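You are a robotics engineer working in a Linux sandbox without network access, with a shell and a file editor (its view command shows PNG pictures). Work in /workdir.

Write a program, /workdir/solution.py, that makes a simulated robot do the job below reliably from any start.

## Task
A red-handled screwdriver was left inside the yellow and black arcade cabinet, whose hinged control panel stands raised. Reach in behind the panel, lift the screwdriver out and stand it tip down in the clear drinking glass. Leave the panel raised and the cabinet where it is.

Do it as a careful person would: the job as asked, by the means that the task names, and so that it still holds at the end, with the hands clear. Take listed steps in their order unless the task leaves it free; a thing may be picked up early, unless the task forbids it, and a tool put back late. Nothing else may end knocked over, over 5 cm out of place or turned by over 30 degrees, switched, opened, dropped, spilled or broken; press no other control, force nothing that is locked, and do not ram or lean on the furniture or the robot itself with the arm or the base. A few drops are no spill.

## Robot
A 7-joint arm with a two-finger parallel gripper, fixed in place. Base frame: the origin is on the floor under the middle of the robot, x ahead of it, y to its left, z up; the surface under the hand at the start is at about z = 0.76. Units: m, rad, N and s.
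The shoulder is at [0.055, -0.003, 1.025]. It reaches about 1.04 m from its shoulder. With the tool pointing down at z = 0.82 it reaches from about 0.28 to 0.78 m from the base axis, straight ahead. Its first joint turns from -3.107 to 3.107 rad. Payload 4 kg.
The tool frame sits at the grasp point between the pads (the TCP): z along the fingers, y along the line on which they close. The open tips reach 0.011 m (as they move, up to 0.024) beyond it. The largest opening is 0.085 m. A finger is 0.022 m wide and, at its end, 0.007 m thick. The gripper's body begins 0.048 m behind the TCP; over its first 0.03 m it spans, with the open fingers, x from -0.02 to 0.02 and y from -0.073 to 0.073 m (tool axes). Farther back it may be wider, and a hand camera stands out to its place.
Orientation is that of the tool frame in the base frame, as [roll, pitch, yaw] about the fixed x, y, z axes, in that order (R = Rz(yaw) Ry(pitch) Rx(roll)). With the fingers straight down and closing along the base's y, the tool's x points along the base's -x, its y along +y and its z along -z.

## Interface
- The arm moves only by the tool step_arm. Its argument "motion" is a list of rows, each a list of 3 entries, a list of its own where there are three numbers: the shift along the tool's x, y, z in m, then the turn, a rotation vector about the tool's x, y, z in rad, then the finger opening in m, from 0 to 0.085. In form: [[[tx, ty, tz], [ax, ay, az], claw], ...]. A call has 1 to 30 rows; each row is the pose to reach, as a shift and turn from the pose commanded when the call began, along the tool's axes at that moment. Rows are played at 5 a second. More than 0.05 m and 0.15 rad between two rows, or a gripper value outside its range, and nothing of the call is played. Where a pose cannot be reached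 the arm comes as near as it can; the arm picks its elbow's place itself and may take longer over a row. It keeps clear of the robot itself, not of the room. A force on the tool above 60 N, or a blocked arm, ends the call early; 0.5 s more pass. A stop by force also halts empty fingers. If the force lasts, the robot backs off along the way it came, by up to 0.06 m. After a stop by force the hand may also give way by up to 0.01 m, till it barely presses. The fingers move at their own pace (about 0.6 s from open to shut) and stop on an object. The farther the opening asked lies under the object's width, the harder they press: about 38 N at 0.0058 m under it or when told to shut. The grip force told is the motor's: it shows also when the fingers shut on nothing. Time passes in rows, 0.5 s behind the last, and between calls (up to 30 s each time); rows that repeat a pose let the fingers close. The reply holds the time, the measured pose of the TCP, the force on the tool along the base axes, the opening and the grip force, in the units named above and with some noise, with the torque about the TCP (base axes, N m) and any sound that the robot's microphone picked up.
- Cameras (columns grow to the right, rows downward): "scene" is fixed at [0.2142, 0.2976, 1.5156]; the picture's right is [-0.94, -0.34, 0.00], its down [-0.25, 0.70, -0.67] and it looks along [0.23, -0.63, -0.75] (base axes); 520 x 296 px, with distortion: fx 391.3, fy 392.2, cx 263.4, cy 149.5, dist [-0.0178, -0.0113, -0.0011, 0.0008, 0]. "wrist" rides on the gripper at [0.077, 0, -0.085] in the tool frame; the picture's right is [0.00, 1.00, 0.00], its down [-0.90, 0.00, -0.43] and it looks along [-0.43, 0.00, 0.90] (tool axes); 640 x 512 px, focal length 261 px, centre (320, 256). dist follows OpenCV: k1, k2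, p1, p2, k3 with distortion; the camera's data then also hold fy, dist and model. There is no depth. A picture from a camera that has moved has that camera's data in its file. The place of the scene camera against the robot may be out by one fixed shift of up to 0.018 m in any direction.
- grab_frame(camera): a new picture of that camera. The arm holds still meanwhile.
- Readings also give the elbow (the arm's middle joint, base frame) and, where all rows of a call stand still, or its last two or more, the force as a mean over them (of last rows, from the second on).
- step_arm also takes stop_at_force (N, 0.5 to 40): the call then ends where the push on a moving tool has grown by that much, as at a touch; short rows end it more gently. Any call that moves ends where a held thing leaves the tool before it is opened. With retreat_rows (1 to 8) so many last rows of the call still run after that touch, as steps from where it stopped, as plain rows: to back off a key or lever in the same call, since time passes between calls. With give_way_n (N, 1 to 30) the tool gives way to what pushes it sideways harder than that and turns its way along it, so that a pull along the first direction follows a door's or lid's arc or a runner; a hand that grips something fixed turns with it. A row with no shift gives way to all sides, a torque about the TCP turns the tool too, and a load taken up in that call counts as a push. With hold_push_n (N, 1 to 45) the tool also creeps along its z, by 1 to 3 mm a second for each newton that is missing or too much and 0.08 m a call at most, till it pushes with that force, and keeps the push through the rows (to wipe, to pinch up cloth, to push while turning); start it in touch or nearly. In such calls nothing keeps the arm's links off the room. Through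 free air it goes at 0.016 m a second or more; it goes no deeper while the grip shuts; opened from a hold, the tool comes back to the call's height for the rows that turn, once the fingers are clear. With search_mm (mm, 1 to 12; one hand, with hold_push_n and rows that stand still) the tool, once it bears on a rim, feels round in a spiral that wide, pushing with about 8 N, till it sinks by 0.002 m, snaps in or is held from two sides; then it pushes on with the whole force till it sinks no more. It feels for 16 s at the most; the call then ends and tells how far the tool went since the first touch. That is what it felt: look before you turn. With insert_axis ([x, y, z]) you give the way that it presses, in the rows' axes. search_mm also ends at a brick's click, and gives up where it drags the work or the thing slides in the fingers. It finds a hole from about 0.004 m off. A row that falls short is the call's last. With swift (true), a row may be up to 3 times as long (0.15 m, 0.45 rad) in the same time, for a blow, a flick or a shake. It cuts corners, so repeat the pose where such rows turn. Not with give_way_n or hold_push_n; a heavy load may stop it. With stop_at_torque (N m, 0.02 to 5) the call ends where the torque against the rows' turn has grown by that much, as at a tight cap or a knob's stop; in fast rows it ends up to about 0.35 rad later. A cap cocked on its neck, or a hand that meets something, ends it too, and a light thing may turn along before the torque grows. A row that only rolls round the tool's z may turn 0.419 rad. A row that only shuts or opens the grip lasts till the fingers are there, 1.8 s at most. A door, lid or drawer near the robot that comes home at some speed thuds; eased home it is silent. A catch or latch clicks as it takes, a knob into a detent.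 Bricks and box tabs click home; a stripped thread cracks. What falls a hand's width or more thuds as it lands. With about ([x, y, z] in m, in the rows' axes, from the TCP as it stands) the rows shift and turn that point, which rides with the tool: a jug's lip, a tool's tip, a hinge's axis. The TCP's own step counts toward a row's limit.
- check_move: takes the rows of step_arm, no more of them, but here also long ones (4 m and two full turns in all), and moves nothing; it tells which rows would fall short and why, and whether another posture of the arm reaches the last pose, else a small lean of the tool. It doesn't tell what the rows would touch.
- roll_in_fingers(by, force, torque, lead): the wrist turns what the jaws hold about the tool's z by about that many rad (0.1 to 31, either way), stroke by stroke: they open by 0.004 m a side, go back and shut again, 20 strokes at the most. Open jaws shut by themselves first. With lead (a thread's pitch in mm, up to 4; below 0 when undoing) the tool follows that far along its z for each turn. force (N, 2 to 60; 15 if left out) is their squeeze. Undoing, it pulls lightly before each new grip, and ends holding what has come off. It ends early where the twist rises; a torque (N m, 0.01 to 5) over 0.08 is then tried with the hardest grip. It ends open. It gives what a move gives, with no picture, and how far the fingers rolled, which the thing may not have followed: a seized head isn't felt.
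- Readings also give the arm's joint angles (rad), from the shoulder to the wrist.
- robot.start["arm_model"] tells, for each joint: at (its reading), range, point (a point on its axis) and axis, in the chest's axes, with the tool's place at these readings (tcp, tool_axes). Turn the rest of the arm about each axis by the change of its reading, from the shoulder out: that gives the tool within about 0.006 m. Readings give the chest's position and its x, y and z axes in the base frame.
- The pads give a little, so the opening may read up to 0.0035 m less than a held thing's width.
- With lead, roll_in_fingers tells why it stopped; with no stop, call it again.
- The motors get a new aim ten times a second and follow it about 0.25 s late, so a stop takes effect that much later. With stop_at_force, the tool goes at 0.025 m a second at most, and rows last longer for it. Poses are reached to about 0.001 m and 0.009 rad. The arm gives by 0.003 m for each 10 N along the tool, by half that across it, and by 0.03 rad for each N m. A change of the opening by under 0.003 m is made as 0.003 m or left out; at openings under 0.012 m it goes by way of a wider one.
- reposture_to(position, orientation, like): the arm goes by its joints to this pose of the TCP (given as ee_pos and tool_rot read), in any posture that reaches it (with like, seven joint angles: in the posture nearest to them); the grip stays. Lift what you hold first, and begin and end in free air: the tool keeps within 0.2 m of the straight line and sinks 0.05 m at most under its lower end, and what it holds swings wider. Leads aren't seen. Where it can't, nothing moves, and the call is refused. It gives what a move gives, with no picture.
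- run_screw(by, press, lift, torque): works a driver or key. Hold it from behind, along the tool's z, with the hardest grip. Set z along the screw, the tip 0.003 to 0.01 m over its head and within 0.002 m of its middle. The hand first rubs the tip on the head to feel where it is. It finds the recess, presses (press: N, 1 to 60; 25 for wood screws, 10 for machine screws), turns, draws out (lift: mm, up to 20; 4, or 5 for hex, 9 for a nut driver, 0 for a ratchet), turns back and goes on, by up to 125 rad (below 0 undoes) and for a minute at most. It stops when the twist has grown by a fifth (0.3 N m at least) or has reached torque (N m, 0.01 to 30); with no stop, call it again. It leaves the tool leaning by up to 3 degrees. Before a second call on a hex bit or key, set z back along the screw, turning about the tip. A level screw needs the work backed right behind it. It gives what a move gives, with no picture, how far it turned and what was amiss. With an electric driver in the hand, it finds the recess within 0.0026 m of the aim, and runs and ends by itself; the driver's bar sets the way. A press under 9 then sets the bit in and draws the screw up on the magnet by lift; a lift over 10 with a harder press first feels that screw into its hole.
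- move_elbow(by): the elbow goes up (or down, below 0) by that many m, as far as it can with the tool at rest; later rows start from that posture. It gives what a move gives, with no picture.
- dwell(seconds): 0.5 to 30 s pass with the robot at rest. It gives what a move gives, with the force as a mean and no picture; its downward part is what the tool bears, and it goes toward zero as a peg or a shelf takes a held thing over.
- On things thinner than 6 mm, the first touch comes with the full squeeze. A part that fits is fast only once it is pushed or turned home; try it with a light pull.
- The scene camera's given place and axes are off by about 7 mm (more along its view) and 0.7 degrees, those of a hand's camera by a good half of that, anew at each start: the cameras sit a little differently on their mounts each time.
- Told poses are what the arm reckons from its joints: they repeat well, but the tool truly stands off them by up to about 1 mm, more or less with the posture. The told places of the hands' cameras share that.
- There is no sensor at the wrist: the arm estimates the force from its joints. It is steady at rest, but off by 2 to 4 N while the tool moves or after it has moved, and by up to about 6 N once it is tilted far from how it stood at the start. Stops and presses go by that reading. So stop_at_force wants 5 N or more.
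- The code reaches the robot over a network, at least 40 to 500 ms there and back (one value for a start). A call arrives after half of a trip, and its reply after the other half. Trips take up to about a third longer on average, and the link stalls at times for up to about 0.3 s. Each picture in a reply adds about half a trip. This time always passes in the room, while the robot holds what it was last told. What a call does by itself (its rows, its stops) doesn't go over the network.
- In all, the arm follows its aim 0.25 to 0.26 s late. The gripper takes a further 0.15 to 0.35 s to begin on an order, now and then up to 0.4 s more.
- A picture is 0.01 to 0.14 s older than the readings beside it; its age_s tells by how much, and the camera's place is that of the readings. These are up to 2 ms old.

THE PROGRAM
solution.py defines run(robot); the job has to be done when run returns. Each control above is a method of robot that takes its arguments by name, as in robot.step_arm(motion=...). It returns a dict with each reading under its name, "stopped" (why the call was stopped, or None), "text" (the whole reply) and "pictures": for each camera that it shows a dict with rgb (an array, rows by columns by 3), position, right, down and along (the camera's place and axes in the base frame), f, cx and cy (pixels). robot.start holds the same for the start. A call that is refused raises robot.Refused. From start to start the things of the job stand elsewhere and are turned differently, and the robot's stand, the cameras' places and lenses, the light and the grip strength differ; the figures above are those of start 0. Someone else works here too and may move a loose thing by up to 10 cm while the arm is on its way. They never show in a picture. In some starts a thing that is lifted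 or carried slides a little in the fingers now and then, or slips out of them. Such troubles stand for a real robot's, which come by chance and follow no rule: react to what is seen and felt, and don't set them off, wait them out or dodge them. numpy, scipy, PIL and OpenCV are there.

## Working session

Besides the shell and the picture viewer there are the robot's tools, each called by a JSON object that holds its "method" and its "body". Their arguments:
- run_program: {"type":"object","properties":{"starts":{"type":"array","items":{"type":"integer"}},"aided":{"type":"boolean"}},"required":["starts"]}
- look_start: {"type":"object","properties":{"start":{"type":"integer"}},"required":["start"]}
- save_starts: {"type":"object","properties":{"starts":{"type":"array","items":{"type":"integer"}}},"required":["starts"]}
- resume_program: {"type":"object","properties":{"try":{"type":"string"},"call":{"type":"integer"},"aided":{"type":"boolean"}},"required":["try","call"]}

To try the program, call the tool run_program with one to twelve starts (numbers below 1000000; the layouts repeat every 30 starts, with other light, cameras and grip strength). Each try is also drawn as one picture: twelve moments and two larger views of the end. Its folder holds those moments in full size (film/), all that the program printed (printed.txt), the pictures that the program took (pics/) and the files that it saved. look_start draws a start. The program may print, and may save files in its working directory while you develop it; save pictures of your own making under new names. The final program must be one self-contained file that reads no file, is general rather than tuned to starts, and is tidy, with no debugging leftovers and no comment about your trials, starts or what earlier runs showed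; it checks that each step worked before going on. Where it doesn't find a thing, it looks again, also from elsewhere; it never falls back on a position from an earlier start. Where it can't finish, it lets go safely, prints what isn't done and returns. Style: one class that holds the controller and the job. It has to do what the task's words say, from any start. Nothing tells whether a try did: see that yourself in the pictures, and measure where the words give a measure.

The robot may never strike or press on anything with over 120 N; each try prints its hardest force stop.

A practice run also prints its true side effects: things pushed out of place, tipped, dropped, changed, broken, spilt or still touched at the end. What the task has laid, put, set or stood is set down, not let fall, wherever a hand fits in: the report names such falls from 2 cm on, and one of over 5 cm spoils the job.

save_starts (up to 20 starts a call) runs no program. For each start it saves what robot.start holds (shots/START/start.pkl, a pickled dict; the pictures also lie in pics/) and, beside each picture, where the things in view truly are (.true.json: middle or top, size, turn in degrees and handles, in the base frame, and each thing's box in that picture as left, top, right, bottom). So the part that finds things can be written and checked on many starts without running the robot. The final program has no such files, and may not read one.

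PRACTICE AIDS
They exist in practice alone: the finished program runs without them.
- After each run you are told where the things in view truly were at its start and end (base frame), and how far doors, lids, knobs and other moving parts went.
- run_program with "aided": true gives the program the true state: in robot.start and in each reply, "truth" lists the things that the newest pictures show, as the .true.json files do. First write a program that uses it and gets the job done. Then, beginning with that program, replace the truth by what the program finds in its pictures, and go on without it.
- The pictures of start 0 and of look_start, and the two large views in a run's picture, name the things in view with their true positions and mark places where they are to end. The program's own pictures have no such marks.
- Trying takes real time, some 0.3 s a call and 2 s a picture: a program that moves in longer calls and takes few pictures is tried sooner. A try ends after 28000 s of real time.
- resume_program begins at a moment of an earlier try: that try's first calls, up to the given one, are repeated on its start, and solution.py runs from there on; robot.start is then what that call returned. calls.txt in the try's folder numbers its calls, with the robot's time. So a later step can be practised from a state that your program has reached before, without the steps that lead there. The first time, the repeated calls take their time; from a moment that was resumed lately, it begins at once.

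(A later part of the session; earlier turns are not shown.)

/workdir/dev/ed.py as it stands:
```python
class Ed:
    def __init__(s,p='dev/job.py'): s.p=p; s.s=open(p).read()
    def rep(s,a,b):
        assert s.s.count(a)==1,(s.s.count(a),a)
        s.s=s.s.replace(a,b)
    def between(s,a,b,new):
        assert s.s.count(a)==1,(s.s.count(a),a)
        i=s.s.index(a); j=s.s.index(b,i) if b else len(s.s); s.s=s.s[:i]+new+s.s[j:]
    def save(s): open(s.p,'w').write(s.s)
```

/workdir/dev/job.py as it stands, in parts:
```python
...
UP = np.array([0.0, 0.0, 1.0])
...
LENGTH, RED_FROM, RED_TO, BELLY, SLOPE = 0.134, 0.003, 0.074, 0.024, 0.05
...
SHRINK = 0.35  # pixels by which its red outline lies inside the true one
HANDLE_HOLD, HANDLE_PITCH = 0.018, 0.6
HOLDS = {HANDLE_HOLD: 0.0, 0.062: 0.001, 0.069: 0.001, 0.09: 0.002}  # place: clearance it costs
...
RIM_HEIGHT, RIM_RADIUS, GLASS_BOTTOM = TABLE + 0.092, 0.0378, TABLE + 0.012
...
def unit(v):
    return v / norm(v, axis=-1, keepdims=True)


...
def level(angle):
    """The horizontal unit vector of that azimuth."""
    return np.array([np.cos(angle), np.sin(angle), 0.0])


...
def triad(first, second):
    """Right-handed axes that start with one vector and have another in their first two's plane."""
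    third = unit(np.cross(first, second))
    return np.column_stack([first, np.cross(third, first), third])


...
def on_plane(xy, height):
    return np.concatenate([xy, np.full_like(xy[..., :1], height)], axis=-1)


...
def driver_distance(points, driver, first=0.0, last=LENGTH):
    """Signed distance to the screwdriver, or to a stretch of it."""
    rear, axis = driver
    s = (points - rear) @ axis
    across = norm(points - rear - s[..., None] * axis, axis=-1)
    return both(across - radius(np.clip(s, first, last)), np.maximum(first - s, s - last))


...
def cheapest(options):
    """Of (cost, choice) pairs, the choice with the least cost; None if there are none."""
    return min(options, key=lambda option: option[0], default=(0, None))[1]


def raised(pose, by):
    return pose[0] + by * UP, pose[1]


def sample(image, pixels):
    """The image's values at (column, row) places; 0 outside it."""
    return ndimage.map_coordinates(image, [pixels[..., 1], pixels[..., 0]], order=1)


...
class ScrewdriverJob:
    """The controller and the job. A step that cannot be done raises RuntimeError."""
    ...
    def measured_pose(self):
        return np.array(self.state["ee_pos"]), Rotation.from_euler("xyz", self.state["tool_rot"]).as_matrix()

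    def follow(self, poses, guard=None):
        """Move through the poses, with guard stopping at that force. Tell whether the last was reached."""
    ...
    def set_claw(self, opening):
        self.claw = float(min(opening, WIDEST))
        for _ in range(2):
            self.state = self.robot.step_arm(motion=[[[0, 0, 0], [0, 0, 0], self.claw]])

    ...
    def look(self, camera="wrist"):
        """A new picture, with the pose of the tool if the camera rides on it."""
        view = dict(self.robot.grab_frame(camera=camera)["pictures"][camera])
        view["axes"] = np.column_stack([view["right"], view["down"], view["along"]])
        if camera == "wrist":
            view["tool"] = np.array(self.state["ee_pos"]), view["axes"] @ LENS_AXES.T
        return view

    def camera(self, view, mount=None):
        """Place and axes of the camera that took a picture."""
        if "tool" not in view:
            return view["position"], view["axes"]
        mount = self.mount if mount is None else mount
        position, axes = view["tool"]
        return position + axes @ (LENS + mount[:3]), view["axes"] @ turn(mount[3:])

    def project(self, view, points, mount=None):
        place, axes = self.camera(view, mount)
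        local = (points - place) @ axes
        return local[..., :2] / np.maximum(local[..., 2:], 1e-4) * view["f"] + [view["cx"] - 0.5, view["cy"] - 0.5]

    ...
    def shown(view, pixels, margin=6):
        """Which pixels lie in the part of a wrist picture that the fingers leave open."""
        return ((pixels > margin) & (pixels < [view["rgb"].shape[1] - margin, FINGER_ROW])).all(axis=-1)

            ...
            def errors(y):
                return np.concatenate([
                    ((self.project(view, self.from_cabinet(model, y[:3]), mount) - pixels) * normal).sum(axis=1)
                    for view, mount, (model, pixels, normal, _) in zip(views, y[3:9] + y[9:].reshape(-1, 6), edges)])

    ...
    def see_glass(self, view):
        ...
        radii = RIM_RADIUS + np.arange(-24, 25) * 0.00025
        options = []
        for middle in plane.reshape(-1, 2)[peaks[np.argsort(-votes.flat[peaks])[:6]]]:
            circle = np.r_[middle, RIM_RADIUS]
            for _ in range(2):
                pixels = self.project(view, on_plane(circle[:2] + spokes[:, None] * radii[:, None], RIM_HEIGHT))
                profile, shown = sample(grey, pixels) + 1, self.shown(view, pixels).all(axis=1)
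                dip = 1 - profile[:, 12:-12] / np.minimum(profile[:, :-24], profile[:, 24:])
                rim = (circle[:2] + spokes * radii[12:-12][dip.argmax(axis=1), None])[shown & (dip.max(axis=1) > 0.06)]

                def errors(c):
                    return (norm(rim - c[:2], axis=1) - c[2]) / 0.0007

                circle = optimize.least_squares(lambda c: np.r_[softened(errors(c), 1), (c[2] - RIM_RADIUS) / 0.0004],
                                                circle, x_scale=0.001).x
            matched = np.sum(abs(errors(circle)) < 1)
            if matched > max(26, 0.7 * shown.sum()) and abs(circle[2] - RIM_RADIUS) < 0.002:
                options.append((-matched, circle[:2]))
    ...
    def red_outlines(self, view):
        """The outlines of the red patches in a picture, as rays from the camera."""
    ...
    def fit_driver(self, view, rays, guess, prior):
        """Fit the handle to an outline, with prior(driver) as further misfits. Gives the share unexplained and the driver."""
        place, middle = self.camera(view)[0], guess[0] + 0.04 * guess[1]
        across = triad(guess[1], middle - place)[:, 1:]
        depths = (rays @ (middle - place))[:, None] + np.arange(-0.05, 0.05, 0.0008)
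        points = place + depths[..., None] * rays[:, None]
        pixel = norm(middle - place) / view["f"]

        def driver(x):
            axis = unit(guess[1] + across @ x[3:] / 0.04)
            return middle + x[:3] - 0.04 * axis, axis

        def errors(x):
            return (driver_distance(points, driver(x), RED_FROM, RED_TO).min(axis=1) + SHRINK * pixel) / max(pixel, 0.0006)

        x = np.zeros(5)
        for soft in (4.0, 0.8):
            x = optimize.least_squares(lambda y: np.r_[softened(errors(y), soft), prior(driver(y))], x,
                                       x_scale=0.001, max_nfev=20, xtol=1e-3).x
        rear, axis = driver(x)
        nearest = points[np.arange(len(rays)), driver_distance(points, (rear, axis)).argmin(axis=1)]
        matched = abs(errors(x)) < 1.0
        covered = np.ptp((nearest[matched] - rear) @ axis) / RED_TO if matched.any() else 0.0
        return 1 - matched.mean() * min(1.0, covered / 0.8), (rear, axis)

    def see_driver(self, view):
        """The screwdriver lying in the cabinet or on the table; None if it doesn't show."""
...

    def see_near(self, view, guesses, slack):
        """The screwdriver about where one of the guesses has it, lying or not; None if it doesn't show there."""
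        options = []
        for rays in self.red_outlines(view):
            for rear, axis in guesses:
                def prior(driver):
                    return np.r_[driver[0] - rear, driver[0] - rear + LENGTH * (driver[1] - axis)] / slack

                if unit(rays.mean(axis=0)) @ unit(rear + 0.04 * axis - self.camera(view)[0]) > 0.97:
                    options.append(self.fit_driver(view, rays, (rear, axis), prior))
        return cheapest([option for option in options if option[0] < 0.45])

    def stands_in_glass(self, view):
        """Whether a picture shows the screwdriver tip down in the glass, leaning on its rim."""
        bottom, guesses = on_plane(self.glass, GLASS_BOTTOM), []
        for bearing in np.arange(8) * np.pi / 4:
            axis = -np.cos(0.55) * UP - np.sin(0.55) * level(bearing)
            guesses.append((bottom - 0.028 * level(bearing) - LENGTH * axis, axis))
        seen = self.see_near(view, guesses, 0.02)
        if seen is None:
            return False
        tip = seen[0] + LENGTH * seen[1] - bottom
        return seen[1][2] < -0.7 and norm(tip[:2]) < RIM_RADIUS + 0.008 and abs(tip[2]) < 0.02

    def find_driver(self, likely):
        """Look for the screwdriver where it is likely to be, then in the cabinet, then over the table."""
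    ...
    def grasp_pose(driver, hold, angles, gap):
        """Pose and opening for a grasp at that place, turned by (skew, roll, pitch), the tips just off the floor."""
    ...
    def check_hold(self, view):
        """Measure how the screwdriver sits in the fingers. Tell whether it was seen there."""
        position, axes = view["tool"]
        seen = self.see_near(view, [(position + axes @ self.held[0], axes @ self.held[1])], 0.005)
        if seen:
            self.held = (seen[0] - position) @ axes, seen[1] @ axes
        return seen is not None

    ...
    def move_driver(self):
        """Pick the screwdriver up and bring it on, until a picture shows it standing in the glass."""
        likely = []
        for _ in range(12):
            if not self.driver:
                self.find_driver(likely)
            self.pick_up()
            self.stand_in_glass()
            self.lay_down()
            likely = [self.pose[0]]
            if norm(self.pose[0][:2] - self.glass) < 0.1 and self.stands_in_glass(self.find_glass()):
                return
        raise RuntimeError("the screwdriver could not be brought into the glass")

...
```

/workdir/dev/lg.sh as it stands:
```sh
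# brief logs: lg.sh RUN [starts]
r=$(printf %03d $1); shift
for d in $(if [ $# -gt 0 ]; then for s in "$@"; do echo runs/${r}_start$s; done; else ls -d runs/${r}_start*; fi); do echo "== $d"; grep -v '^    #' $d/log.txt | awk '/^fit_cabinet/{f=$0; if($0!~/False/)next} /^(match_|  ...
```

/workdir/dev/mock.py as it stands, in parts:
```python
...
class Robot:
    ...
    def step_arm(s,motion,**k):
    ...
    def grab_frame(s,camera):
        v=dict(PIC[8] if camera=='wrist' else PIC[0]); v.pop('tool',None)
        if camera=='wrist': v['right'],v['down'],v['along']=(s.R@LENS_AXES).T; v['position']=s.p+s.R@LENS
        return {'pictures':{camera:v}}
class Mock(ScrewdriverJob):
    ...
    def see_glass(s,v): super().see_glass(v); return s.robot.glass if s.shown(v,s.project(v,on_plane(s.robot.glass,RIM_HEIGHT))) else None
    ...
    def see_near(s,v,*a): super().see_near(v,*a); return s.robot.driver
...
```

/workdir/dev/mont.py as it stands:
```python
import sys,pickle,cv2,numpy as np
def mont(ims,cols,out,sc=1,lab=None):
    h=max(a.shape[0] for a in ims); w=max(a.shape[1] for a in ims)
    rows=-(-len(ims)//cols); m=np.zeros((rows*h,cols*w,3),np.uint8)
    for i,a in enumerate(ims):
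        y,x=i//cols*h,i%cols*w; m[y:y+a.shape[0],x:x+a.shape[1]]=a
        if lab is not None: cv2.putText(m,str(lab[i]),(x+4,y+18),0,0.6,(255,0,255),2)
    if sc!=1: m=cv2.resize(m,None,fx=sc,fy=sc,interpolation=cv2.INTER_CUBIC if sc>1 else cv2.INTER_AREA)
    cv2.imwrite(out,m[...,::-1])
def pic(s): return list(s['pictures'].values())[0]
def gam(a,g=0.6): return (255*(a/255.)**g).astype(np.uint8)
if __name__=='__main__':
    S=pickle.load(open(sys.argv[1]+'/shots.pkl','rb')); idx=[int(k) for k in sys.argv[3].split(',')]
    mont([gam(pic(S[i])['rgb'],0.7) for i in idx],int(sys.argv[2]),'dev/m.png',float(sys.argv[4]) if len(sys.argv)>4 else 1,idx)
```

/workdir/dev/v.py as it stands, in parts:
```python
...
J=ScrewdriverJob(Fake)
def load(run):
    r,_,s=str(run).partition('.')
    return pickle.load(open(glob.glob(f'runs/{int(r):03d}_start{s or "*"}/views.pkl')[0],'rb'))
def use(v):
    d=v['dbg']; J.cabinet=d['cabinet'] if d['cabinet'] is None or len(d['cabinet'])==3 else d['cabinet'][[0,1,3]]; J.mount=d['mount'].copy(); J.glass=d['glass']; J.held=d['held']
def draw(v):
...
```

```bash
cd /workdir && cat > dev/t12.py <<'EOF'
import sys; sys.path.insert(0,'dev')
from v import *
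def true_held(v):
    t=v['dbg']['truth'].get('red nut driver'); p,R=v['tool']
    if not t: return None
    c=(np.array(t['centre'])-p)@R; down=-R[2]
    a=np.arange(-0.4,1.4,0.002); ax=np.column_stack([np.cos(a),0*a,np.sin(a)]); h=v['dbg']['held']; a0=np.arctan2(h[1][2],h[1][0])
    e=abs(np.degrees(np.arccos(ax@down))-t['tilt'])+3*abs(a-a0); a=a[e.argmin()]; ax=np.array([np.cos(a),0,np.sin(a)])
    return c-0.067*ax,ax
if __name__=='__main__':
  for run in sys.argv[1:]:
    V=load(run); last=None; out=[]
    for v in V:
        h=v['dbg']['held']
        if h is None or 'tool' not in v: last=None; continue
        T=true_held(v)
        if T is None: continue
        if last is None or abs(h[0][1])<1e-9 and norm(h[0]-last[0])>1e-6: last=h; out.append('\n  grasp(%.0f %.0f a%.2f):'%(1000*h[0][0],1000*h[0][2],np.arcsin(h[1][2])))
        out.append('V%d(%.0f %.0f a%.2f)'%(v['n'],1000*T[0][0],1000*T[0][2],np.arcsin(T[1][2])))
        if len(out)>26: break
    print(run,*out)
EOF
python dev/t12.py 12.8 12.2 12.25 10.12 12.27 9; python dev/v.py 3 0.8 12.25:14 12.25:15 12.8:15
```

```text
12.8 
  grasp(-65 -3 a0.33): V11(-53 -20 a0.63) 
  grasp(-14 7 a0.66): V14(6 -12 a1.07) V15(6 -12 a1.07) V16(2 -9 a0.99) V17(-16 6 a0.64) V18(-1 -7 a0.94) V19(-15 6 a0.65)
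12.2 
  grasp(-68 6 a0.17): V14(-69 11 a0.11) 
  grasp(-15 7 a0.65): V19(6 -11 a1.06) V20(-14 7 a0.65) V21(4 -10 a1.03) V22(-14 6 a0.66) V23(4 -10 a1.02) V24(3 -10 a1.02)
12.25 
  grasp(-68 7 a0.17): V11(-71 11 a0.11) 
  grasp(-15 7 a0.64): V14(-13 6 a0.63) V15(7 -12 a1.04) V16(4 -10 a0.99) V17(-13 6 a0.63) V18(2 -10 a0.97) V19(2 -10 a0.97) V20(3 -10 a0.97) V21(2 -9 a0.97) V22(3 -10 a0.98) V23(3 -10 a0.98) V24(-14 6 a0.62) V25(-0 -9 a0.92) V26(-15 6 a0.62) 
  grasp(-15 8 a0.64): V29(-14 6 a0.64) V30(6 -12 a1.05) V31(-14 6 a0.64) V32(-14 6 a0.64) V33(4 -10 a1.00) V34(-14 6 a0.64) V35(-14 6 a0.64) V36(-14 6 a0.64) V37(-14 6 a0.64) V38(-14 6 a0.64)
10.12 
  grasp(-16 10 a0.46): V15(-8 -15 a0.87) V16(-25 6 a0.48) V17(-26 5 a0.50) V18(-30 2 a0.51) 
  grasp(-16 9 a0.45): V21(-17 8 a0.47) V22(-20 7 a0.48) V23(-2 -14 a0.87) V24(-5 -16 a0.89) V25(-13 -13 a0.82) V26(-25 3 a0.52) V27(-15 -13 a0.82) V28(-31 0 a0.53) V29(-30 0 a0.53) V30(-30 1 a0.53) 
  grasp(-15 9 a0.54): V33(4 -12 a0.95)
12.27 
  grasp(-14 7 a0.67): V25(-15 7 a0.65) V26(-15 6 a0.68) V27(-9 -10 a0.99) V28(-21 -1 a0.77) 
  grasp(-13 7 a0.67): V31(8 -11 a1.09) V32(-14 6 a0.67) V33(-14 6 a0.73) V34(1 -7 a1.05) V35(0 -6 a1.02) V36(0 -6 a1.03)
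9 
  grasp(-66 -2 a0.32): V12(-59 -20 a0.57) 
  grasp(-13 7 a0.77): V15(-14 5 a0.76) V16(-13 6 a0.76) V17(9 -9 a1.17)/workdir/dev/t12.py:8: RuntimeWarning: invalid value encountered in arccos
  e=abs(np.degrees(np.arccos(ax@down))-t['tilt'])+3*abs(a-a0); a=a[e.argmin()]; ax=np.array([np.cos(a),0,np.sin(a)])
```

View /workdir/dev/m.png

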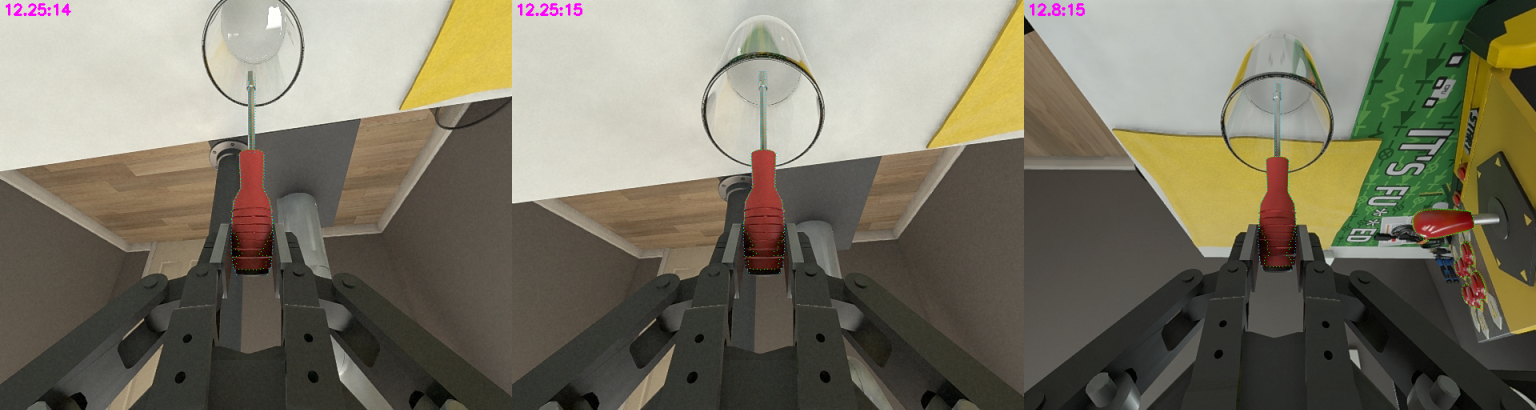

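```bash
cd /workdir && sed -i 's/+3\*abs(a-a0)/+0.0+15*abs(a-0.5*(a0+0.55*(a0>0.4)+a0*(a0<=0.4)))/; s/np.arccos(ax@down)/np.arccos(np.clip(ax@down,-1,1))/' dev/t12.py && cat > dev/t6.py <<'EOF'
import sys; sys.path.insert(0,'dev')
from v import *
def rim(view,middle):
    grey = cv2.GaussianBlur(view["rgb"].astype(np.float32).mean(axis=2), (0, 0), 0.6) + 10
    spokes = np.array([level(a)[:2] for a in np.arange(72) * np.pi / 36])
    radii = RIM_RADIUS + np.arange(-24, 25) * 0.00025
    pixels = J.project(view, on_plane(middle + spokes[:, None] * radii[:, None], RIM_HEIGHT))
    profile = sample(grey, pixels) + 1
    dip = 1 - profile[:, 12:-12] / np.minimum(profile[:, :-24], profile[:, 24:])
    print(np.round(1000*radii[12:-12][dip.argmax(axis=1)],1)[::3].tolist()); print(np.round(dip.max(axis=1).astype(float),1)[::3].tolist())
for run,i in [('12.25',15),('12.8',15),('12.2',20)]:
    v=load(run)[i]; use(v); rim(v,J.glass); print(J.camera(v)[0],J.glass,J.see_glass(v))
EOF
python dev/t6.py;  W=110 sh dev/lg.sh 12 27 | grep -v '^see_glass\|^check_hold' | head -48
```

```text
[38.0, 38.3, 40.1, 40.1, 40.1, 39.8, 40.1, 40.1, 39.6, 39.6, 37.3, 37.6, 37.6, 37.6, 37.6, 37.8, 38.0, 40.1, 40.8, 37.8, 38.0, 38.0, 38.3, 37.8]
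[0.8, 0.8, 0.6, 0.8, 0.8, 0.7, 0.6, 0.8, 0.7, 0.4, 0.8, 0.8, 0.8, 0.8, 0.7, 0.6, 0.6, 0.0, 0.0, 0.6, 0.7, 0.7, 0.7, 0.8]
[0.0345 0.4452 0.9743] [0.0167 0.3642] None
[37.6, 37.6, 37.8, 39.6, 39.6, 40.1, 39.8, 40.1, 40.1, 40.1, 38.6, 38.6, 37.8, 38.0, 38.0, 38.0, 37.8, 38.3, 38.0, 38.3, 37.8, 37.8, 37.3, 37.3]
[0.8, 0.7, 0.5, 0.7, 0.5, 0.8, 0.7, 0.7, 0.6, 0.6, 0.5, 0.8, 0.7, 0.7, 0.7, 0.6, 0.5, 0.0, 0.0, 0.4, 0.5, 0.5, 0.6, 0.7]
[ 0.437  -0.0539  0.98  ] [ 0.4352 -0.1462] None
[38.0, 38.3, 38.3, 38.6, 38.6, 37.3, 35.8, 38.8, 38.8, 38.6, 38.6, 38.0, 38.6, 38.3, 39.8, 39.8, 39.8, 39.8, 39.8, 40.1, 39.8, 39.6, 38.3, 38.0]
[0.7, 0.7, 0.6, 0.5, 0.4, 0.0, 0.0, 0.5, 0.6, 0.6, 0.7, 0.8, 0.6, 0.5, 0.6, 0.7, 0.8, 0.8, 0.8, 0.8, 0.7, 0.5, 0.7, 0.8]
[ 0.2386 -0.2539  0.9751] [ 0.2549 -0.1655] None
== runs/012_start27
fit_cabinet ([5]) -> True [0.7881 0.3645 1.3041][0.0066 -0.0002 -0.0055 0.0029 0.0005 0.0060] 0.3s
see_driver (V9) -> ([0.7270 0.3959 0.7968],[0.7142 0.6984 -0.0453]) centre [0.7749 0.4426 0.7938] 0.5s
plan_grasp () -> (0.0900,[-0.4040 -0.0420 0.4469],0.0045)  4.8s
see_driver (V10) -> ([0.7267 0.3956 0.7962],[0.7160 0.6965 -0.0478]) centre [0.7746 0.4423 0.7930] 0.2s
still_lies (0.0018) -> True  1.1s
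pick_up () -> None held ([-0.0797 0.0000 -0.0215],[0.8876 -0.0000 0.4606]) 30.1s
plan_lay_down () -> ([0.3551 0.5049 0.7877],R)  0.0s
!! STOP stopped in row 7: the held thing left the tool; the commanded pose is now the measured one | t: 114.9 
travel (([0.3551 0.5049 0.9877],R)) -> False  11.7s
lay_down () -> None  11.7s
see_driver (V11) -> ([0.4115 0.4494 0.7736],[-0.7093 0.7032 -0.0486]) centre [0.3640 0.4965 0.7703] 0.2s
plan_grasp () -> (0.0180,[-0.0005 -0.0109 0.6034],0.0090)  0.1s
see_driver (V12) -> ([0.4120 0.4496 0.7732],[-0.7080 0.7042 -0.0524]) centre [0.3646 0.4968 0.7697] 0.6s
still_lies (0.0018) -> True  1.3s
!! STOP stopped in row 18: the held thing left the tool; the commanded pose is now the measured one | t: 147.8
back_out ([21]) -> None  1.6s
pick_up () -> None held None 18.0s
lay_down () -> None  0.0s
see_driver (V13) -> ([0.4773 0.4484 0.7736],[-0.8976 0.4379 -0.0506]) centre [0.4172 0.4777 0.7702] 0.2s
plan_grasp () -> (0.0180,[-0.0527 -0.0148 0.5395],0.0090)  0.1s
see_driver (V14) -> ([0.4775 0.4488 0.7730],[-0.8987 0.4358 -0.0483]) centre [0.4173 0.4780 0.7698] 0.4s
still_lies (0.0018) -> True  1.1s
!! STOP stopped in row 8: the held thing left the tool; the commanded pose is now the measured one | t: 180.8 
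back_out ([21]) -> None  4.5s
pick_up () -> None held None 19.6s
lay_down () -> None  0.0s
see_driver (V15) -> ([0.4751 0.4460 0.7731],[-0.8693 0.4912 -0.0545]) centre [0.4169 0.4789 0.7695] 0.2s
plan_grasp () -> (0.0180,[-0.0527 -0.0148 0.5395],0.0090)  0.1s
see_driver (V16) -> ([0.4760 0.4465 0.7728],[-0.8703 0.4899 -0.0507]) centre [0.4177 0.4793 0.7694] 0.5s
still_lies (0.0018) -> True  1.7s
!! STOP stopped in row 10: the held thing left the tool; the commanded pose is now the measured one | t: 219.5
back_out ([21]) -> None  4.3s
pick_up () -> None held None 22.4s
lay_down () -> None  0.0s
see_driver (V17) -> ([0.4742 0.4458 0.7731],[-0.8510 0.5227 -0.0510]) centre [0.4172 0.4809 0.7697] 0.3s
plan_grasp () -> (0.0180,[0.0102 0.0000 0.5349],0.0090)  0.2s
see_driver (V18) -> ([0.4745 0.4456 0.7729],[-0.8506 0.5231 -0.0532]) centre [0.4175 0.4807 0.7693] 0.4s
still_lies (0.0018) -> True  1.2s
!! STOP stopped in row 7: the held thing left the tool; the commanded pose is now the measured one | t: 256.6 
back_out ([21]) -> None  4.3s
pick_up () -> None held None 22.7s
lay_down () -> None  0.0s
see_driver (V19) -> ([0.4758 0.4459 0.7734],[-0.8805 0.4711 -0.0523]) centre [0.4168 0.4775 0.7699] 0.3s
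plan_grasp () -> (0.0180,[0.0116 -0.0166 0.4650],0.0090)  0.1s
see_driver (V20) -> ([0.4765 0.4462 0.7727],[-0.8813 0.4702 -0.0464]) centre [0.4174 0.4777 0.7696] 0.5s
still_lies (0.0018) -> True  1.4s
!! STOP stopped in row 7: the held thing left the tool; the commanded pose is now the measured one | t: 294.5 
```

```bash
cd /workdir && awk '/still_lies/{c=6} c>0&&/^    #/{print; c--; if(c==0)print ""}' runs/012_start27/log.txt | sed 's/ q \[.*//' | awk 'NF==0{n=0;print;next} {n++; if(n!=2&&n<=4)print}' | head -40; grep -o 'grasp_force: [0-9.]*' runs/012_start*/log.txt | tr '\n' ' ' | sed 's/runs.012_//g; s/.log.txt:grasp_force//g'; echo; for s in 25 8 2; do awk '/still_lies/{c=6} c>0&&/^    #/{print; c--; if(c==0)print ""}' runs/012_start$s/log.txt | sed 's/ q \[.*//' | awk 'NF==0{n=0;next} {n++; if(n==3||n==4)print}' | sed -n 3,6p; done; sed -n 1,3p runs/012_start27/calls.txt
```

```text
    #31 t87.6 13 8 [0.784, 0.4529, 0.8105] F [-1.1, -0.1, 1.2] w 0.0314
    #33 t89.9 1  [0.7841, 0.4528, 0.8108] F [-0.8, -0.3, 0.7] w 0.004
    #34 t99.6 25 10 [0.7798, 0.4474, 1.0113] F [-0.9, 0.5, 1.1] w 0.004

    #47 t139.3 13 8 [0.4055, 0.4544, 0.7873] F [0.8, 0.0, 1.9] w 0.0432
    #49 t141.9 1  [0.4055, 0.4544, 0.7875] F [0.8, 0.2, 2.0] w 0.0248
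    #50 t147.8 21 10 [0.4053, 0.4547, 0.9224] F [1.1, -0.1, 0.2] w 0.0

    #61 t176.4 13 8 [0.4685, 0.4513, 0.788] F [-0.1, 0.7, 1.2] w 0.0436
    #63 t178.7 1  [0.469, 0.4511, 0.7883] F [0.1, 0.6, 0.9] w 0.0248
    #64 t180.8 21 10 [0.4688, 0.4512, 0.8235] F [-0.5, 1.5, 0.9] w 0.0

    #75 t214.3 13 8 [0.4661, 0.4491, 0.7874] F [0.5, 1.0, 1.4] w 0.0439
    #77 t216.9 1  [0.4662, 0.4492, 0.7878] F [0.5, 1.1, 1.3] w 0.0244
    #78 t219.5 21 10 [0.4671, 0.4494, 0.8388] F [-1.0, 0.0, 1.2] w 0.0

    #89 t252.0 13 8 [0.4665, 0.4509, 0.7873] F [0.3, 0.4, 1.4] w 0.0436
    #91 t254.6 1  [0.4665, 0.4509, 0.7875] F [0.1, 0.2, 1.5] w 0.0244
    #92 t256.6 21 10 [0.4665, 0.4508, 0.8216] F [1.0, 0.6, 0.4] w 0.0

    #103 t290.1 13 8 [0.4663, 0.4503, 0.7872] F [0.2, 1.0, 1.3] w 0.0436
    #105 t292.7 1  [0.4663, 0.4503, 0.7873] F [0.3, 1.1, 1.2] w 0.0244
    #106 t294.5 21 10 [0.4665, 0.4505, 0.8182] F [-1.3, 1.0, 1.1] w 0.0

    #117 t328.2 13 8 [0.4679, 0.4472, 0.7881] F [0.0, -0.3, -0.1] w 0.0436
    #119 t331.0 1  [0.4681, 0.4474, 0.7884] F [-0.8, 0.2, 2.8] w 0.0248
    #120 t338.3 21 10 [0.467, 0.4477, 0.9478] F [-0.1, 0.6, 1.7] w 0.0

    #130 t366.0 13 8 [0.3908, 0.4911, 0.787] F [-0.3, 0.8, 0.9] w 0.0436
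    #132 t368.8 1  [0.3907, 0.4911, 0.7872] F [-0.3, 0.8, 1.2] w 0.0248
    #133 t376.1 21 10 [0.39, 0.4919, 0.9476] F [0.1, 0.6, -0.9] w 0.0248

    #159 t449.9 13 8 [0.3898, 0.3615, 0.7871] F [0.5, 0.3, 0.2] w 0.0432
    #161 t452.6 1  [0.3898, 0.3615, 0.7872] F [0.4, 0.3, 0.2] w 0.0248
    #162 t459.8 21 10 [0.39, 0.3623, 0.9477] F [0.1, 0.8, -0.1] w 0.0248

start2: 27.3 start2: 34.1 start27: 17.0 start27: 17.1 start27: 16.7 start27: 17.9 start27: 16.9 start27: 16.7 start27: 16.8 start27: 22.0 start8: 41.9 
    #52 t148.9 1  [0.1698, 0.432, 0.7872] F [-2.1, 0.4, 0.4] w 0.0244
    #53 t156.2 21 10 [0.1694, 0.4309, 0.947] F [-3.1, 2.0, -2.4] w 0.0244
    #102 t273.4 1  [0.1489, 0.4155, 0.7876] F [-0.4, 0.5, 1.4] w 0.0244
    #103 t280.8 21 10 [0.1487, 0.4154, 0.9467] F [-1.6, 1.0, -3.1] w 0.0244
    #52 t156.9 1  [0.4599, 0.0513, 0.7868] F [-0.2, 0.4, 1.4] w 0.0248
    #53 t164.4 21 10 [0.4599, 0.0518, 0.9469] F [-0.1, 0.8, 0.1] w 0.0248
    #59 t175.3 1  [0.428, -0.1111, 0.7877] F [-2.0, -0.2, 0.3] w 0.0248
    #60 t179.4 21 10 [0.4282, -0.1108, 0.8731] F [-1.7, -0.1, -1.4] w 0.0
    #73 t213.6 1  [0.4258, -0.1194, 0.7876] F [-2.0, -0.8, -0.2] w 0.0248
    #74 t221.0 21 10 [0.4262, -0.119, 0.9473] F [-1.0, -1.4, -0.1] w 0.0248
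1 2.8 s step_arm
2 3.6 s step_arm
3 5.3 s step_arm
```

```bash
cd /workdir && cat > solution.py <<'EOF'
import numpy as np
from scipy.spatial.transform import Rotation
def run(robot):
    R=Rotation.from_euler('xyz',robot.start['tool_rot']).as_matrix()
    def show(tag,s):
        t=robot.grab_frame(camera='wrist').get('truth'); t=t if isinstance(t,list) else t['things']
        d=[a for a in t if a['name']=='red nut driver']
        print(tag,s['t'],'z',s['ee_pos'][2],'w',s['opening'],'g',s['grasp_force'],d and (np.round(np.array(d[0]['centre'])-s['ee_pos'],3).tolist(),d[0]['tilt']),s['stopped'] and s['stopped'][:50])
    show('start',robot.start)
    for _ in range(2): s=robot.step_arm(motion=[[[0,0,0],[0,0,0],0.0]])
    show('shut',s)
    up=lambda h:[[(R.T@[0,0,h]).tolist(),[0,0,0],0.0]]
    s=robot.step_arm(motion=up(0.012)*2,stop_at_force=10); show('up',s)
    for k in range(3): s=robot.dwell(seconds=2); show('dwell',s)
    for k in range(6):
        s=robot.step_arm(motion=up(0.02)*2,stop_at_force=10); show('up',s)
        if s['opening']<0.001: break
EOF
```

```text
(no output)
```

{"method": "resume_program", "body": {"try": "012_start27", "call": 103, "aided": true}}

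```text
start 27: the program ran to its end; ended at 305 s after 14 calls; force stops 0; side effects: none; picture: runs/013_start27/film.png
truly, at the start (base frame, m): red nut driver middle [0.775, 0.442, 0.793], turned -45.0 degrees; beaker top [0.549, 0.307, 0.772], turned -110.0 degrees; rinsing glass middle [0.549, 0.307, 0.806], turned -110.0 degrees; joystick middle [0.694, 0.333, 0.888], turned to -0.9 degrees (shut 0.0, open -12.0); arcade control panel middle [0.779, 0.354, 0.893], turned to 75.0 degrees (shut 0.0, open 75.0); coin button middle [0.642, 0.529, 0.875], slid to -0.0 (shut 0.0, open 0.003); microfibre cloth middle [0.69, 0.092, 0.763], its own corners [[0.453, 0.095, 0.763], [0.681, -0.135, 0.764], [0.915, 0.087, 0.765], [0.688, 0.317, 0.767]], 100% lying open
truly, at the end (base frame, m): red nut driver middle [0.415, 0.477, 0.77], turned 54.0 degrees; beaker top [0.549, 0.307, 0.772], turned -110.0 degrees; rinsing glass middle [0.549, 0.307, 0.806], turned -110.0 degrees; nippers handle middle [0.449, 0.616, 0.767], turned to -0.0 degrees (shut 0.0, open 14.0); circuit board middle [0.537, 0.606, 0.769], turned 7.0 degrees; blue nippers middle [0.477, 0.63, 0.767], turned -84.0 degrees; coin button middle [0.642, 0.529, 0.875], slid to -0.0 (shut 0.0, open 0.003); video plug middle [0.542, 0.648, 0.768], turned 7.0 degrees; board power plug middle [0.56, 0.645, 0.767], turned 7.0 degrees; barrel plug middle [0.602, 0.627, 0.767], turned -94.0 degrees; inline power switch middle [0.531, 0.701, 0.777], slid to 0.0 (shut 0.0, open 0.006); board power lead middle [0.548, 0.696, 0.777]; joystick middle [0.694, 0.333, 0.888], turned to -0.9 degrees (shut 0.0, open -12.0); inline switch box middle [0.532, 0.705, 0.768], turned 68.0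 degrees; thin white cable middle [0.699, 0.67, 0.865]; screen link lead middle [0.687, 0.637, 0.988]
truly, parts that move: joystick turns from 0 (shut) to -12 (open) degrees: -0.9 at the start, -0.9 to -0.9 on the way, -0.9 at the end; arcade control panel turns from 0 (shut) to 75 (open) degrees: 75 at the start, 75 to 75 on the way, 75 at the end; coin button slides from 0 (shut) to 3 (open) mm: -0 at the start, -0 to -0 on the way, -0 at the end; b button slides from 0 (shut) to 3 (open) mm: -0 at the start, -0 to -0 on the way, -0 at the end; start button slides from 0 (shut) to 3 (open) mm: -0 at the start, -0 to -0 on the way, -0 at the end; nippers handle turns from 0 (shut) to 14 (open) degrees: -0 at the start, -0 to -0 on the way, -0 at the end; inline power switch slides from 0 (shut) to 6 (open) mm: 0 at the start, 0 to 0 on the way, 0 at the end
start 290.1 z 0.7872 w 0.0436 g 0.1 ([-0.049, 0.028, -0.017], 87) None
shut 292.9 z 0.7875 w 0.0244 g 21.9 ([-0.05, 0.027, -0.017], 87) None
up 294.5 z 0.7998 w 0.0244 g 21.6 ([-0.05, 0.027, -0.018], 87) None
dwell 297.3 z 0.7996 w 0.0244 g 21.6 ([-0.05, 0.027, -0.018], 87) None
dwell 300.2 z 0.7996 w 0.0244 g 21.6 ([-0.05, 0.027, -0.018], 87) None
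dwell 303.0 z 0.7996 w 0.0244 g 21.9 ([-0.05, 0.027, -0.018], 87) None
up 304.6 z 0.8199 w 0.0 g 17.0 ([-0.052, 0.027, -0.05], 87) stopped in row 2: the held thing left the tool; th
```

```bash
cd /workdir && cat dev/job.py > solution.py && cat >> solution.py <<'EOF'

def run(robot):
    j=ScrewdriverJob(robot); j.cabinet=np.array([0.7881,0.3645,1.3041])
    def show(tag):
        s=j.state; t=robot.grab_frame(camera='wrist').get('truth'); t=t if isinstance(t,list) else t['things']
        d=[a for a in t if a['name']=='red nut driver']; p,R=j.measured_pose()
        print(tag,s['t'],'z',s['ee_pos'][2],'w',s['opening'],'g',s['grasp_force'],d and (np.round((np.array(d[0]['centre'])-p)@R,3).tolist(),d[0]['tilt']),s['stopped'] and s['stopped'][:50])
    driver=(np.array([0.4765,0.4462,0.7727]),np.array([-0.8813,0.4702,-0.0464]))
    pose,claw,depth=j.grasp_pose(driver,0.026,[0,0,0.0],0.009); print(depth)
    j.follow([raised(j.pose,0.03),raised(pose,0.03),pose]); j.set_claw(0); show('shut')
    for k in range(7):
        j.follow([raised(j.pose,0.025)],guard=10); show('up')
        if j.state['opening']<0.001: break
EOF
```

```text
(no output)
```

{"method": "resume_program", "body": {"try": "012_start27", "call": 103, "aided": true}}

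```text
start 27: the program ran to its end; ended at 311 s after 18 calls; force stops 0; side effects: red driver is still touched; picture: runs/014_start27/film.png
truly, at the start (base frame, m): red nut driver middle [0.775, 0.442, 0.793], turned -45.0 degrees; beaker top [0.549, 0.307, 0.772], turned -110.0 degrees; rinsing glass middle [0.549, 0.307, 0.806], turned -110.0 degrees; joystick middle [0.694, 0.333, 0.888], turned to -0.9 degrees (shut 0.0, open -12.0); arcade control panel middle [0.779, 0.354, 0.893], turned to 75.0 degrees (shut 0.0, open 75.0); coin button middle [0.642, 0.529, 0.875], slid to -0.0 (shut 0.0, open 0.003); microfibre cloth middle [0.69, 0.092, 0.763], its own corners [[0.453, 0.095, 0.763], [0.681, -0.135, 0.764], [0.915, 0.087, 0.765], [0.688, 0.317, 0.767]], 100% lying open
truly, at the end (base frame, m): red nut driver middle [0.417, 0.478, 0.945], turned 48.0 degrees; beaker top [0.549, 0.307, 0.772], turned -110.0 degrees; coin button middle [0.642, 0.529, 0.875], slid to -0.0 (shut 0.0, open 0.003); rinsing glass middle [0.549, 0.307, 0.806], turned -110.0 degrees; nippers handle middle [0.449, 0.616, 0.767], turned to -0.0 degrees (shut 0.0, open 14.0); blue nippers middle [0.477, 0.63, 0.767], turned -84.0 degrees; circuit board middle [0.537, 0.606, 0.769], turned 7.0 degrees; joystick middle [0.694, 0.333, 0.888], turned to -0.9 degrees (shut 0.0, open -12.0); video plug middle [0.542, 0.648, 0.768], turned 7.0 degrees; board power plug middle [0.56, 0.645, 0.767], turned 7.0 degrees; screen link lead middle [0.687, 0.637, 0.988]; barrel plug middle [0.602, 0.627, 0.767], turned -94.0 degrees; inline power switch middle [0.531, 0.701, 0.777], slid to 0.0 (shut 0.0, open 0.006); board power lead middle [0.548, 0.696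, 0.777]; inline switch box middle [0.532, 0.705, 0.768], turned 68.0 degrees; thin white cable middle [0.699, 0.67, 0.865]
truly, parts that move: joystick turns from 0 (shut) to -12 (open) degrees: -0.9 at the start, -0.9 to -0.9 on the way, -0.9 at the end; arcade control panel turns from 0 (shut) to 75 (open) degrees: 75 at the start, 75 to 75 on the way, 75 at the end; coin button slides from 0 (shut) to 3 (open) mm: -0 at the start, -0 to -0 on the way, -0 at the end; nippers handle turns from 0 (shut) to 14 (open) degrees: -0 at the start, -0 to -0 on the way, -0 at the end; inline power switch slides from 0 (shut) to 6 (open) mm: 0 at the start, 0 to 0 on the way, 0 at the end
0.011038628571428654
shut 296.0 z 0.7852 w 0.0244 g 21.6 ([0.04, 0.0, 0.015], 87) None
up 298.1 z 0.8102 w 0.0244 g 21.9 ([0.041, -0.0, 0.015], 87) None
up 300.1 z 0.835 w 0.0244 g 21.7 ([0.041, -0.0, 0.015], 87) None
up 302.2 z 0.8603 w 0.0244 g 21.9 ([0.04, -0.0, 0.015], 87) None
up 304.2 z 0.8857 w 0.0244 g 21.8 ([0.041, 0.0, 0.016], 87) None
up 306.3 z 0.9105 w 0.0244 g 21.3 ([0.041, -0.0, 0.016], 87) None
up 308.4 z 0.9351 w 0.0244 g 21.7 ([0.04, -0.001, 0.015], 87) None
up 310.4 z 0.9607 w 0.0244 g 21.5 ([0.041, -0.0, 0.016], 87) None
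```

```bash
cd /workdir && cat dev/job.py > solution.py && cat >> solution.py <<'EOF'

def run(robot):
    j=ScrewdriverJob(robot); j.cabinet=np.array([0.7881,0.3645,1.3041]); j.mount=np.array([0.0066,-0.0002,-0.0055,0.0029,0.0005,0.0060])
    def rel():
        t=robot.grab_frame(camera='wrist').get('truth'); t=t if isinstance(t,list) else t['things']
        d=[a for a in t if a['name']=='red nut driver']; p,R=j.measured_pose()
        return np.r_[1000*(np.array(d[0]['centre'])-p)@R,d[0]['tilt']]
    j.follow([raised(j.pose,0.09)]); res={}
    for rep in range(5):
        for hold,pitch in ((0.018,0.55),(0.026,0.0),(0.024,0.3),(0.062,0.3)):
            j.set_claw(0.06); driver=j.see_driver(j.look())
            if driver is None: j.find_driver([j.pose[0]]); driver=j.driver
            pose,claw,depth=j.grasp_pose(driver,hold,[0,0,pitch],0.009)
            j.follow([raised(pose,0.07),pose]); j.set_claw(0); a=rel(); w=j.state['opening']
            j.follow([raised(pose,0.07)],guard=10)
            if j.state['opening']>0.001: j.follow([raised(pose,0.02),raised(pose,0.07)],guard=10)
            if j.state['opening']<0.001: r='SLIP@%.0f'%(1000*(j.pose[0][2]-pose[0][2]))
            else:
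                r=str(np.round(rel()-a).astype(int).tolist()); j.follow([pose],guard=6)
                if j.state['opening']<0.001: r+='+slip'
            j.set_claw(0.05); j.follow([raised(pose,0.09)]); res.setdefault((hold,pitch),[]).append(r)
    for k,v in res.items(): print(k,*v)
EOF
```

```text
(no output)
```

{"method": "resume_program", "body": {"try": "012_start27", "call": 103, "aided": true}}

```text
start 27: the program ran to its end; ended at 675 s after 256 calls; force stops 0; side effects: none; picture: runs/015_start27/film.png
truly, at the start (base frame, m): red nut driver middle [0.775, 0.442, 0.793], turned -45.0 degrees; beaker top [0.549, 0.307, 0.772], turned -110.0 degrees; rinsing glass middle [0.549, 0.307, 0.806], turned -110.0 degrees; joystick middle [0.694, 0.333, 0.888], turned to -0.9 degrees (shut 0.0, open -12.0); arcade control panel middle [0.779, 0.354, 0.893], turned to 75.0 degrees (shut 0.0, open 75.0); coin button middle [0.642, 0.529, 0.875], slid to -0.0 (shut 0.0, open 0.003); microfibre cloth middle [0.69, 0.092, 0.763], its own corners [[0.453, 0.095, 0.763], [0.681, -0.135, 0.764], [0.915, 0.087, 0.765], [0.688, 0.317, 0.767]], 100% lying open
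truly, at the end (base frame, m): red nut driver middle [0.365, 0.482, 0.77], turned 65.0 degrees; beaker top [0.549, 0.307, 0.772], turned -110.0 degrees; nippers handle middle [0.449, 0.616, 0.767], turned to -0.0 degrees (shut 0.0, open 14.0); blue nippers middle [0.477, 0.63, 0.767], turned -84.0 degrees; circuit board middle [0.537, 0.606, 0.769], turned 7.0 degrees; rinsing glass middle [0.549, 0.307, 0.806], turned -110.0 degrees; video plug middle [0.542, 0.648, 0.768], turned 7.0 degrees; coin button middle [0.642, 0.529, 0.875], slid to -0.0 (shut 0.0, open 0.003); board power plug middle [0.56, 0.645, 0.767], turned 7.0 degrees; inline power switch middle [0.531, 0.701, 0.777], slid to 0.0 (shut 0.0, open 0.006); barrel plug middle [0.602, 0.627, 0.767], turned -94.0 degrees; board power lead middle [0.548, 0.696, 0.777]; inline switch box middle [0.532, 0.705, 0.768], turned 68.0 degrees; joystick middle [0.694, 0.333, 0.888], turned to -0.9 degrees (shut 0.0, open -12.0); board supply cord middle [0.418, 0.814, 0.774]; screen link lead middle [0.687, 0.637, 0.988]
truly, parts that move: joystick turns from 0 (shut) to -12 (open) degrees: -0.9 at the start, -0.9 to -0.9 on the way, -0.9 at the end; arcade control panel turns from 0 (shut) to 75 (open) degrees: 75 at the start, 75 to 75 on the way, 75 at the end; coin button slides from 0 (shut) to 3 (open) mm: -0 at the start, -0 to -0 on the way, -0 at the end; nippers handle turns from 0 (shut) to 14 (open) degrees: -0 at the start, -0 to -0 on the way, -0 at the end; inline power switch slides from 0 (shut) to 6 (open) mm: 0 at the start, 0 to 0 on the way, 0 at the end
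(0.018, 0.55) SLIP@26 [0, -1, 0, 0] SLIP@47 [-1, -1, -1, 0] [0, 0, 0, 0]
(0.026, 0.0) SLIP@37 [0, 0, 0, -1] [0, 0, 1, -2] [0, 1, 0, 0] [0, 0, 0, 0]
(0.024, 0.3) SLIP@55 SLIP@61 [0, 0, 0, 1] [-1, 0, -1, 0] SLIP@39
(0.062, 0.3) SLIP@70 [0, 0, 0, 0] SLIP@31 [-1, -1, -1, 0] SLIP@23
```

```bash
cd /workdir && python - <<'EOF'
import sys; sys.path.insert(0,'dev')
from ed import Ed
e=Ed()
e.rep('''                rim = (circle[:2] + spokes * radii[12:-12][dip.argmax(axis=1), None])[shown & (dip.max(axis=1) > 0.06)]
''','''                darkest = np.maximum(dip - 0.6 * dip.max(axis=1, keepdims=True), 1e-9)
                reach = darkest @ radii[12:-12] / darkest.sum(axis=1)
                rim = (circle[:2] + spokes * reach[:, None])[shown & (dip.max(axis=1) > 0.15)]
''')
e.rep('- c[2]) / 0.0007','- c[2]) / 0.001')
e.rep('''        rear, axis = driver(x)
        nearest = points[np.arange(len(rays)), driver_distance(points, (rear, axis)).argmin(axis=1)]
        matched = abs(errors(x)) < 1.0
        covered = np.ptp((nearest[matched] - rear) @ axis) / RED_TO if matched.any() else 0.0
        return 1 - matched.mean() * min(1.0, covered / 0.8), (rear, axis)
''','''        return np.mean(abs(errors(x)) > 1), driver(x)
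''')
e.between('    def see_near(self, view, guesses, slack):','    def stands_in_glass','''    def see_near(self, view, guesses, slack):
        """The screwdriver, clear of the fingers, about where one of the guesses has it; None if it doesn't show.

        slack is how far it may be off: along its axis, across it at the handle and across it at the tip.
        """
        options = []
        for outline in self.red_outlines(view):
            rays = outline[self.shown(view, self.project(view, self.camera(view)[0] + outline))]
            for rear, axis in guesses:
                def prior(driver):
                    handle, tip = (driver[0] - rear + np.outer([HANDLE_HOLD, LENGTH], driver[1] - axis)) @ triad(axis, UP)
                    return np.r_[handle[0] / slack[0], handle[1:] / slack[1], tip[1:] / slack[2]]

                if len(rays) > 25 and unit(rays.mean(axis=0)) @ unit(rear + 0.05 * axis - self.camera(view)[0]) > 0.98:
                    options.append(self.fit_driver(view, rays, (rear, axis), prior))
        return cheapest([option for option in options if option[0] < 0.35])

''')
e.rep('self.see_near(view, guesses, 0.02)','self.see_near(view, guesses, (0.005, 0.01, 0.01))')
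e.rep('axes @ self.held[1])], 0.005)','axes @ self.held[1])], (0.01, 0.001, 0.005))')
e.rep('HANDLE_HOLD, HANDLE_PITCH = 0.018, 0.6','HANDLE_HOLD, HANDLE_PITCH = 0.02, 0.55')
e.rep('for _ in range(12):\n            if not self.driver','for _ in range(30):\n            if not self.driver')
e.save()
EOF
cat > dev/t13.py <<'EOF'
import sys; sys.path.insert(0,'dev')
from v import *
from t12 import true_held
for run in sys.argv[1:]:
    V=load(run); out=[]; first=None; G=[]; S=[]
    for v in V[:42]:
        if 'tool' not in v or v['n']<7: continue
        use(v); T=v['dbg']['truth']; g=J.see_glass(v); h=v['dbg']['held']
        if 'rinsing glass' in T: G.append('-' if g is None else '%.0f'%(1000*norm(g-T['rinsing glass']['centre'][:2])))
        d=T.get('red nut driver')
        if h is None:
            first=None
            if d and J.glass is not None:
                st=J.stands_in_glass(v); s=J.see_driver(v)
                S.append(('S' if st else '')+('!' if d['tilt']<60 else '')+('-' if s is None else '%.0f'%(1000*norm(s[0]+0.067*s[1]-d['centre']))))
            continue
        if first is None: first=cur=h; out.append('|')
        if d is None or d['tilt']>50: continue
        J.held=cur; ok=J.check_hold(v); cur=J.held; p,R=v['tool']; c=p+R@(cur[0]+0.067*cur[1])
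        out.append('%s%.0f/%.0f'%('' if ok else 'X',1000*norm(c-d['centre']),np.degrees(np.arccos(-(R@cur[1])[2]))-d['tilt']))
    print(run,'hold',*out); print('   glass',*G); print('   driver',*S)
EOF
python dev/t13.py 12.8 12.2 12.25 10.12 12.27 9 10.4
```

```text
12.8 hold | | 2/-1 2/-2 1/-2 2/-2 1/-2 1/-2
   glass 1 1 - - - 2 - 0 1 0 1 0 1 1 -
   driver 0 1 1 2 S!416 !-
12.2 hold | | 0/0 0/0 0/0 1/-0 1/-0 1/-0
   glass - - - 2 1 - - 0 - 1 - 1 0 0 0 1 0 1 1 -
   driver 2 2 2 1 2 1 S!- !470
12.25 hold | | 2/0 2/0 2/-0 3/-1 2/-0 3/-1 3/-1 2/-1 2/-1 2/-1 2/-1 3/-0 | 2/0 2/-0 2/-0 2/-1 1/-1 2/-0 2/-0 2/-1 3/-1 3/-1 3/-2 2/-2
   glass 1 1 - - 1 1 1 1 1 1 1 1 1 1 1 2 1 1 1 1 1 1 1 1 1 1 1 1 1 1 1 1 1 1 516
   driver 2 2 2 2 2 2
10.12 hold | 3/-3 3/-4 | 1/-1 2/-2 X5/-1 X8/0 X10/1 | X1/-0
   glass 3 1 - - - - - - 1 1 1 2 3 - 1 1 1 0 1 1 1 1 2 2 3 - 0 1
   driver 1 1 4 3 4 2 0 1 0 1 S!-
12.27 hold | 1/-1 1/1 | 1/-0 1/-1 2/0 3/-1 3/-1 3/-1
   glass 0 0 - - - - 2 - 2 - 2 - 2 - 2 - 2 - 1 0 1 - 2 - 0 1 0 1 1 1 0 -
   driver 1 0 1 1 0 0 1 1 1 1 1 1 1 1 1 0 1 1 S!- !322
9 hold | | 2/-1
   glass 2 0 - - - 0 1 1
   driver 2 2 1 2 4 S!-
10.4 hold | | 3/2 2/1
   glass 1 0 - - 0 0 1
   driver 1 1 1 2 S!-
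```

```bash
cd /workdir && cat > dev/t14.py <<'EOF'
import sys; sys.path.insert(0,'dev')
from v import *
ims=[]
old=J.fit_driver
def fd(view,rays,guess,prior):
    r=old(view,rays,guess,prior); print('   fit',len(rays),'%.2f'%r[0],J.project(view,J.camera(view)[0]+rays.mean(0)).round()); return r
J.fit_driver=fd
for run,i,what in [('10.12',24,'h'),('10.12',33,'h'),('12.8',20,'d'),('12.2',26,'d'),('12.25',41,'g')]:
    v=load(run)[i]; use(v); print(run,i); a=draw(v)
    if what=='h': print(J.check_hold(v), [len(o) for o in J.red_outlines(v)])
    if what=='d': d=J.see_driver(v); cv2.circle(a,tuple(J.project(v,d[0]+.04*d[1]).astype(int).tolist()),30,(255,0,255),1)
    if what=='g': g=J.see_glass(v); cv2.circle(a,tuple(J.project(v,on_plane(g,RIM_HEIGHT)).astype(int).tolist()),5,(255,0,255),1)
    ims.append(a[:380])
mont(ims,3,'dev/m.png',0.7)
EOF
python dev/t14.py
```

```text
10.12 24
   fit 35 0.29 [323. 235.]
True [88]
10.12 33
   fit 41 0.37 [323. 229.]
False [82]
12.8 20
   fit 103 0.68 [338. 163.]
   fit 103 0.65 [338. 163.]
   fit 83 0.43 [57. 74.]
   fit 83 0.36 [57. 74.]
12.2 26
   fit 102 0.34 [168. 280.]
   fit 102 0.24 [168. 280.]
12.25 41
```

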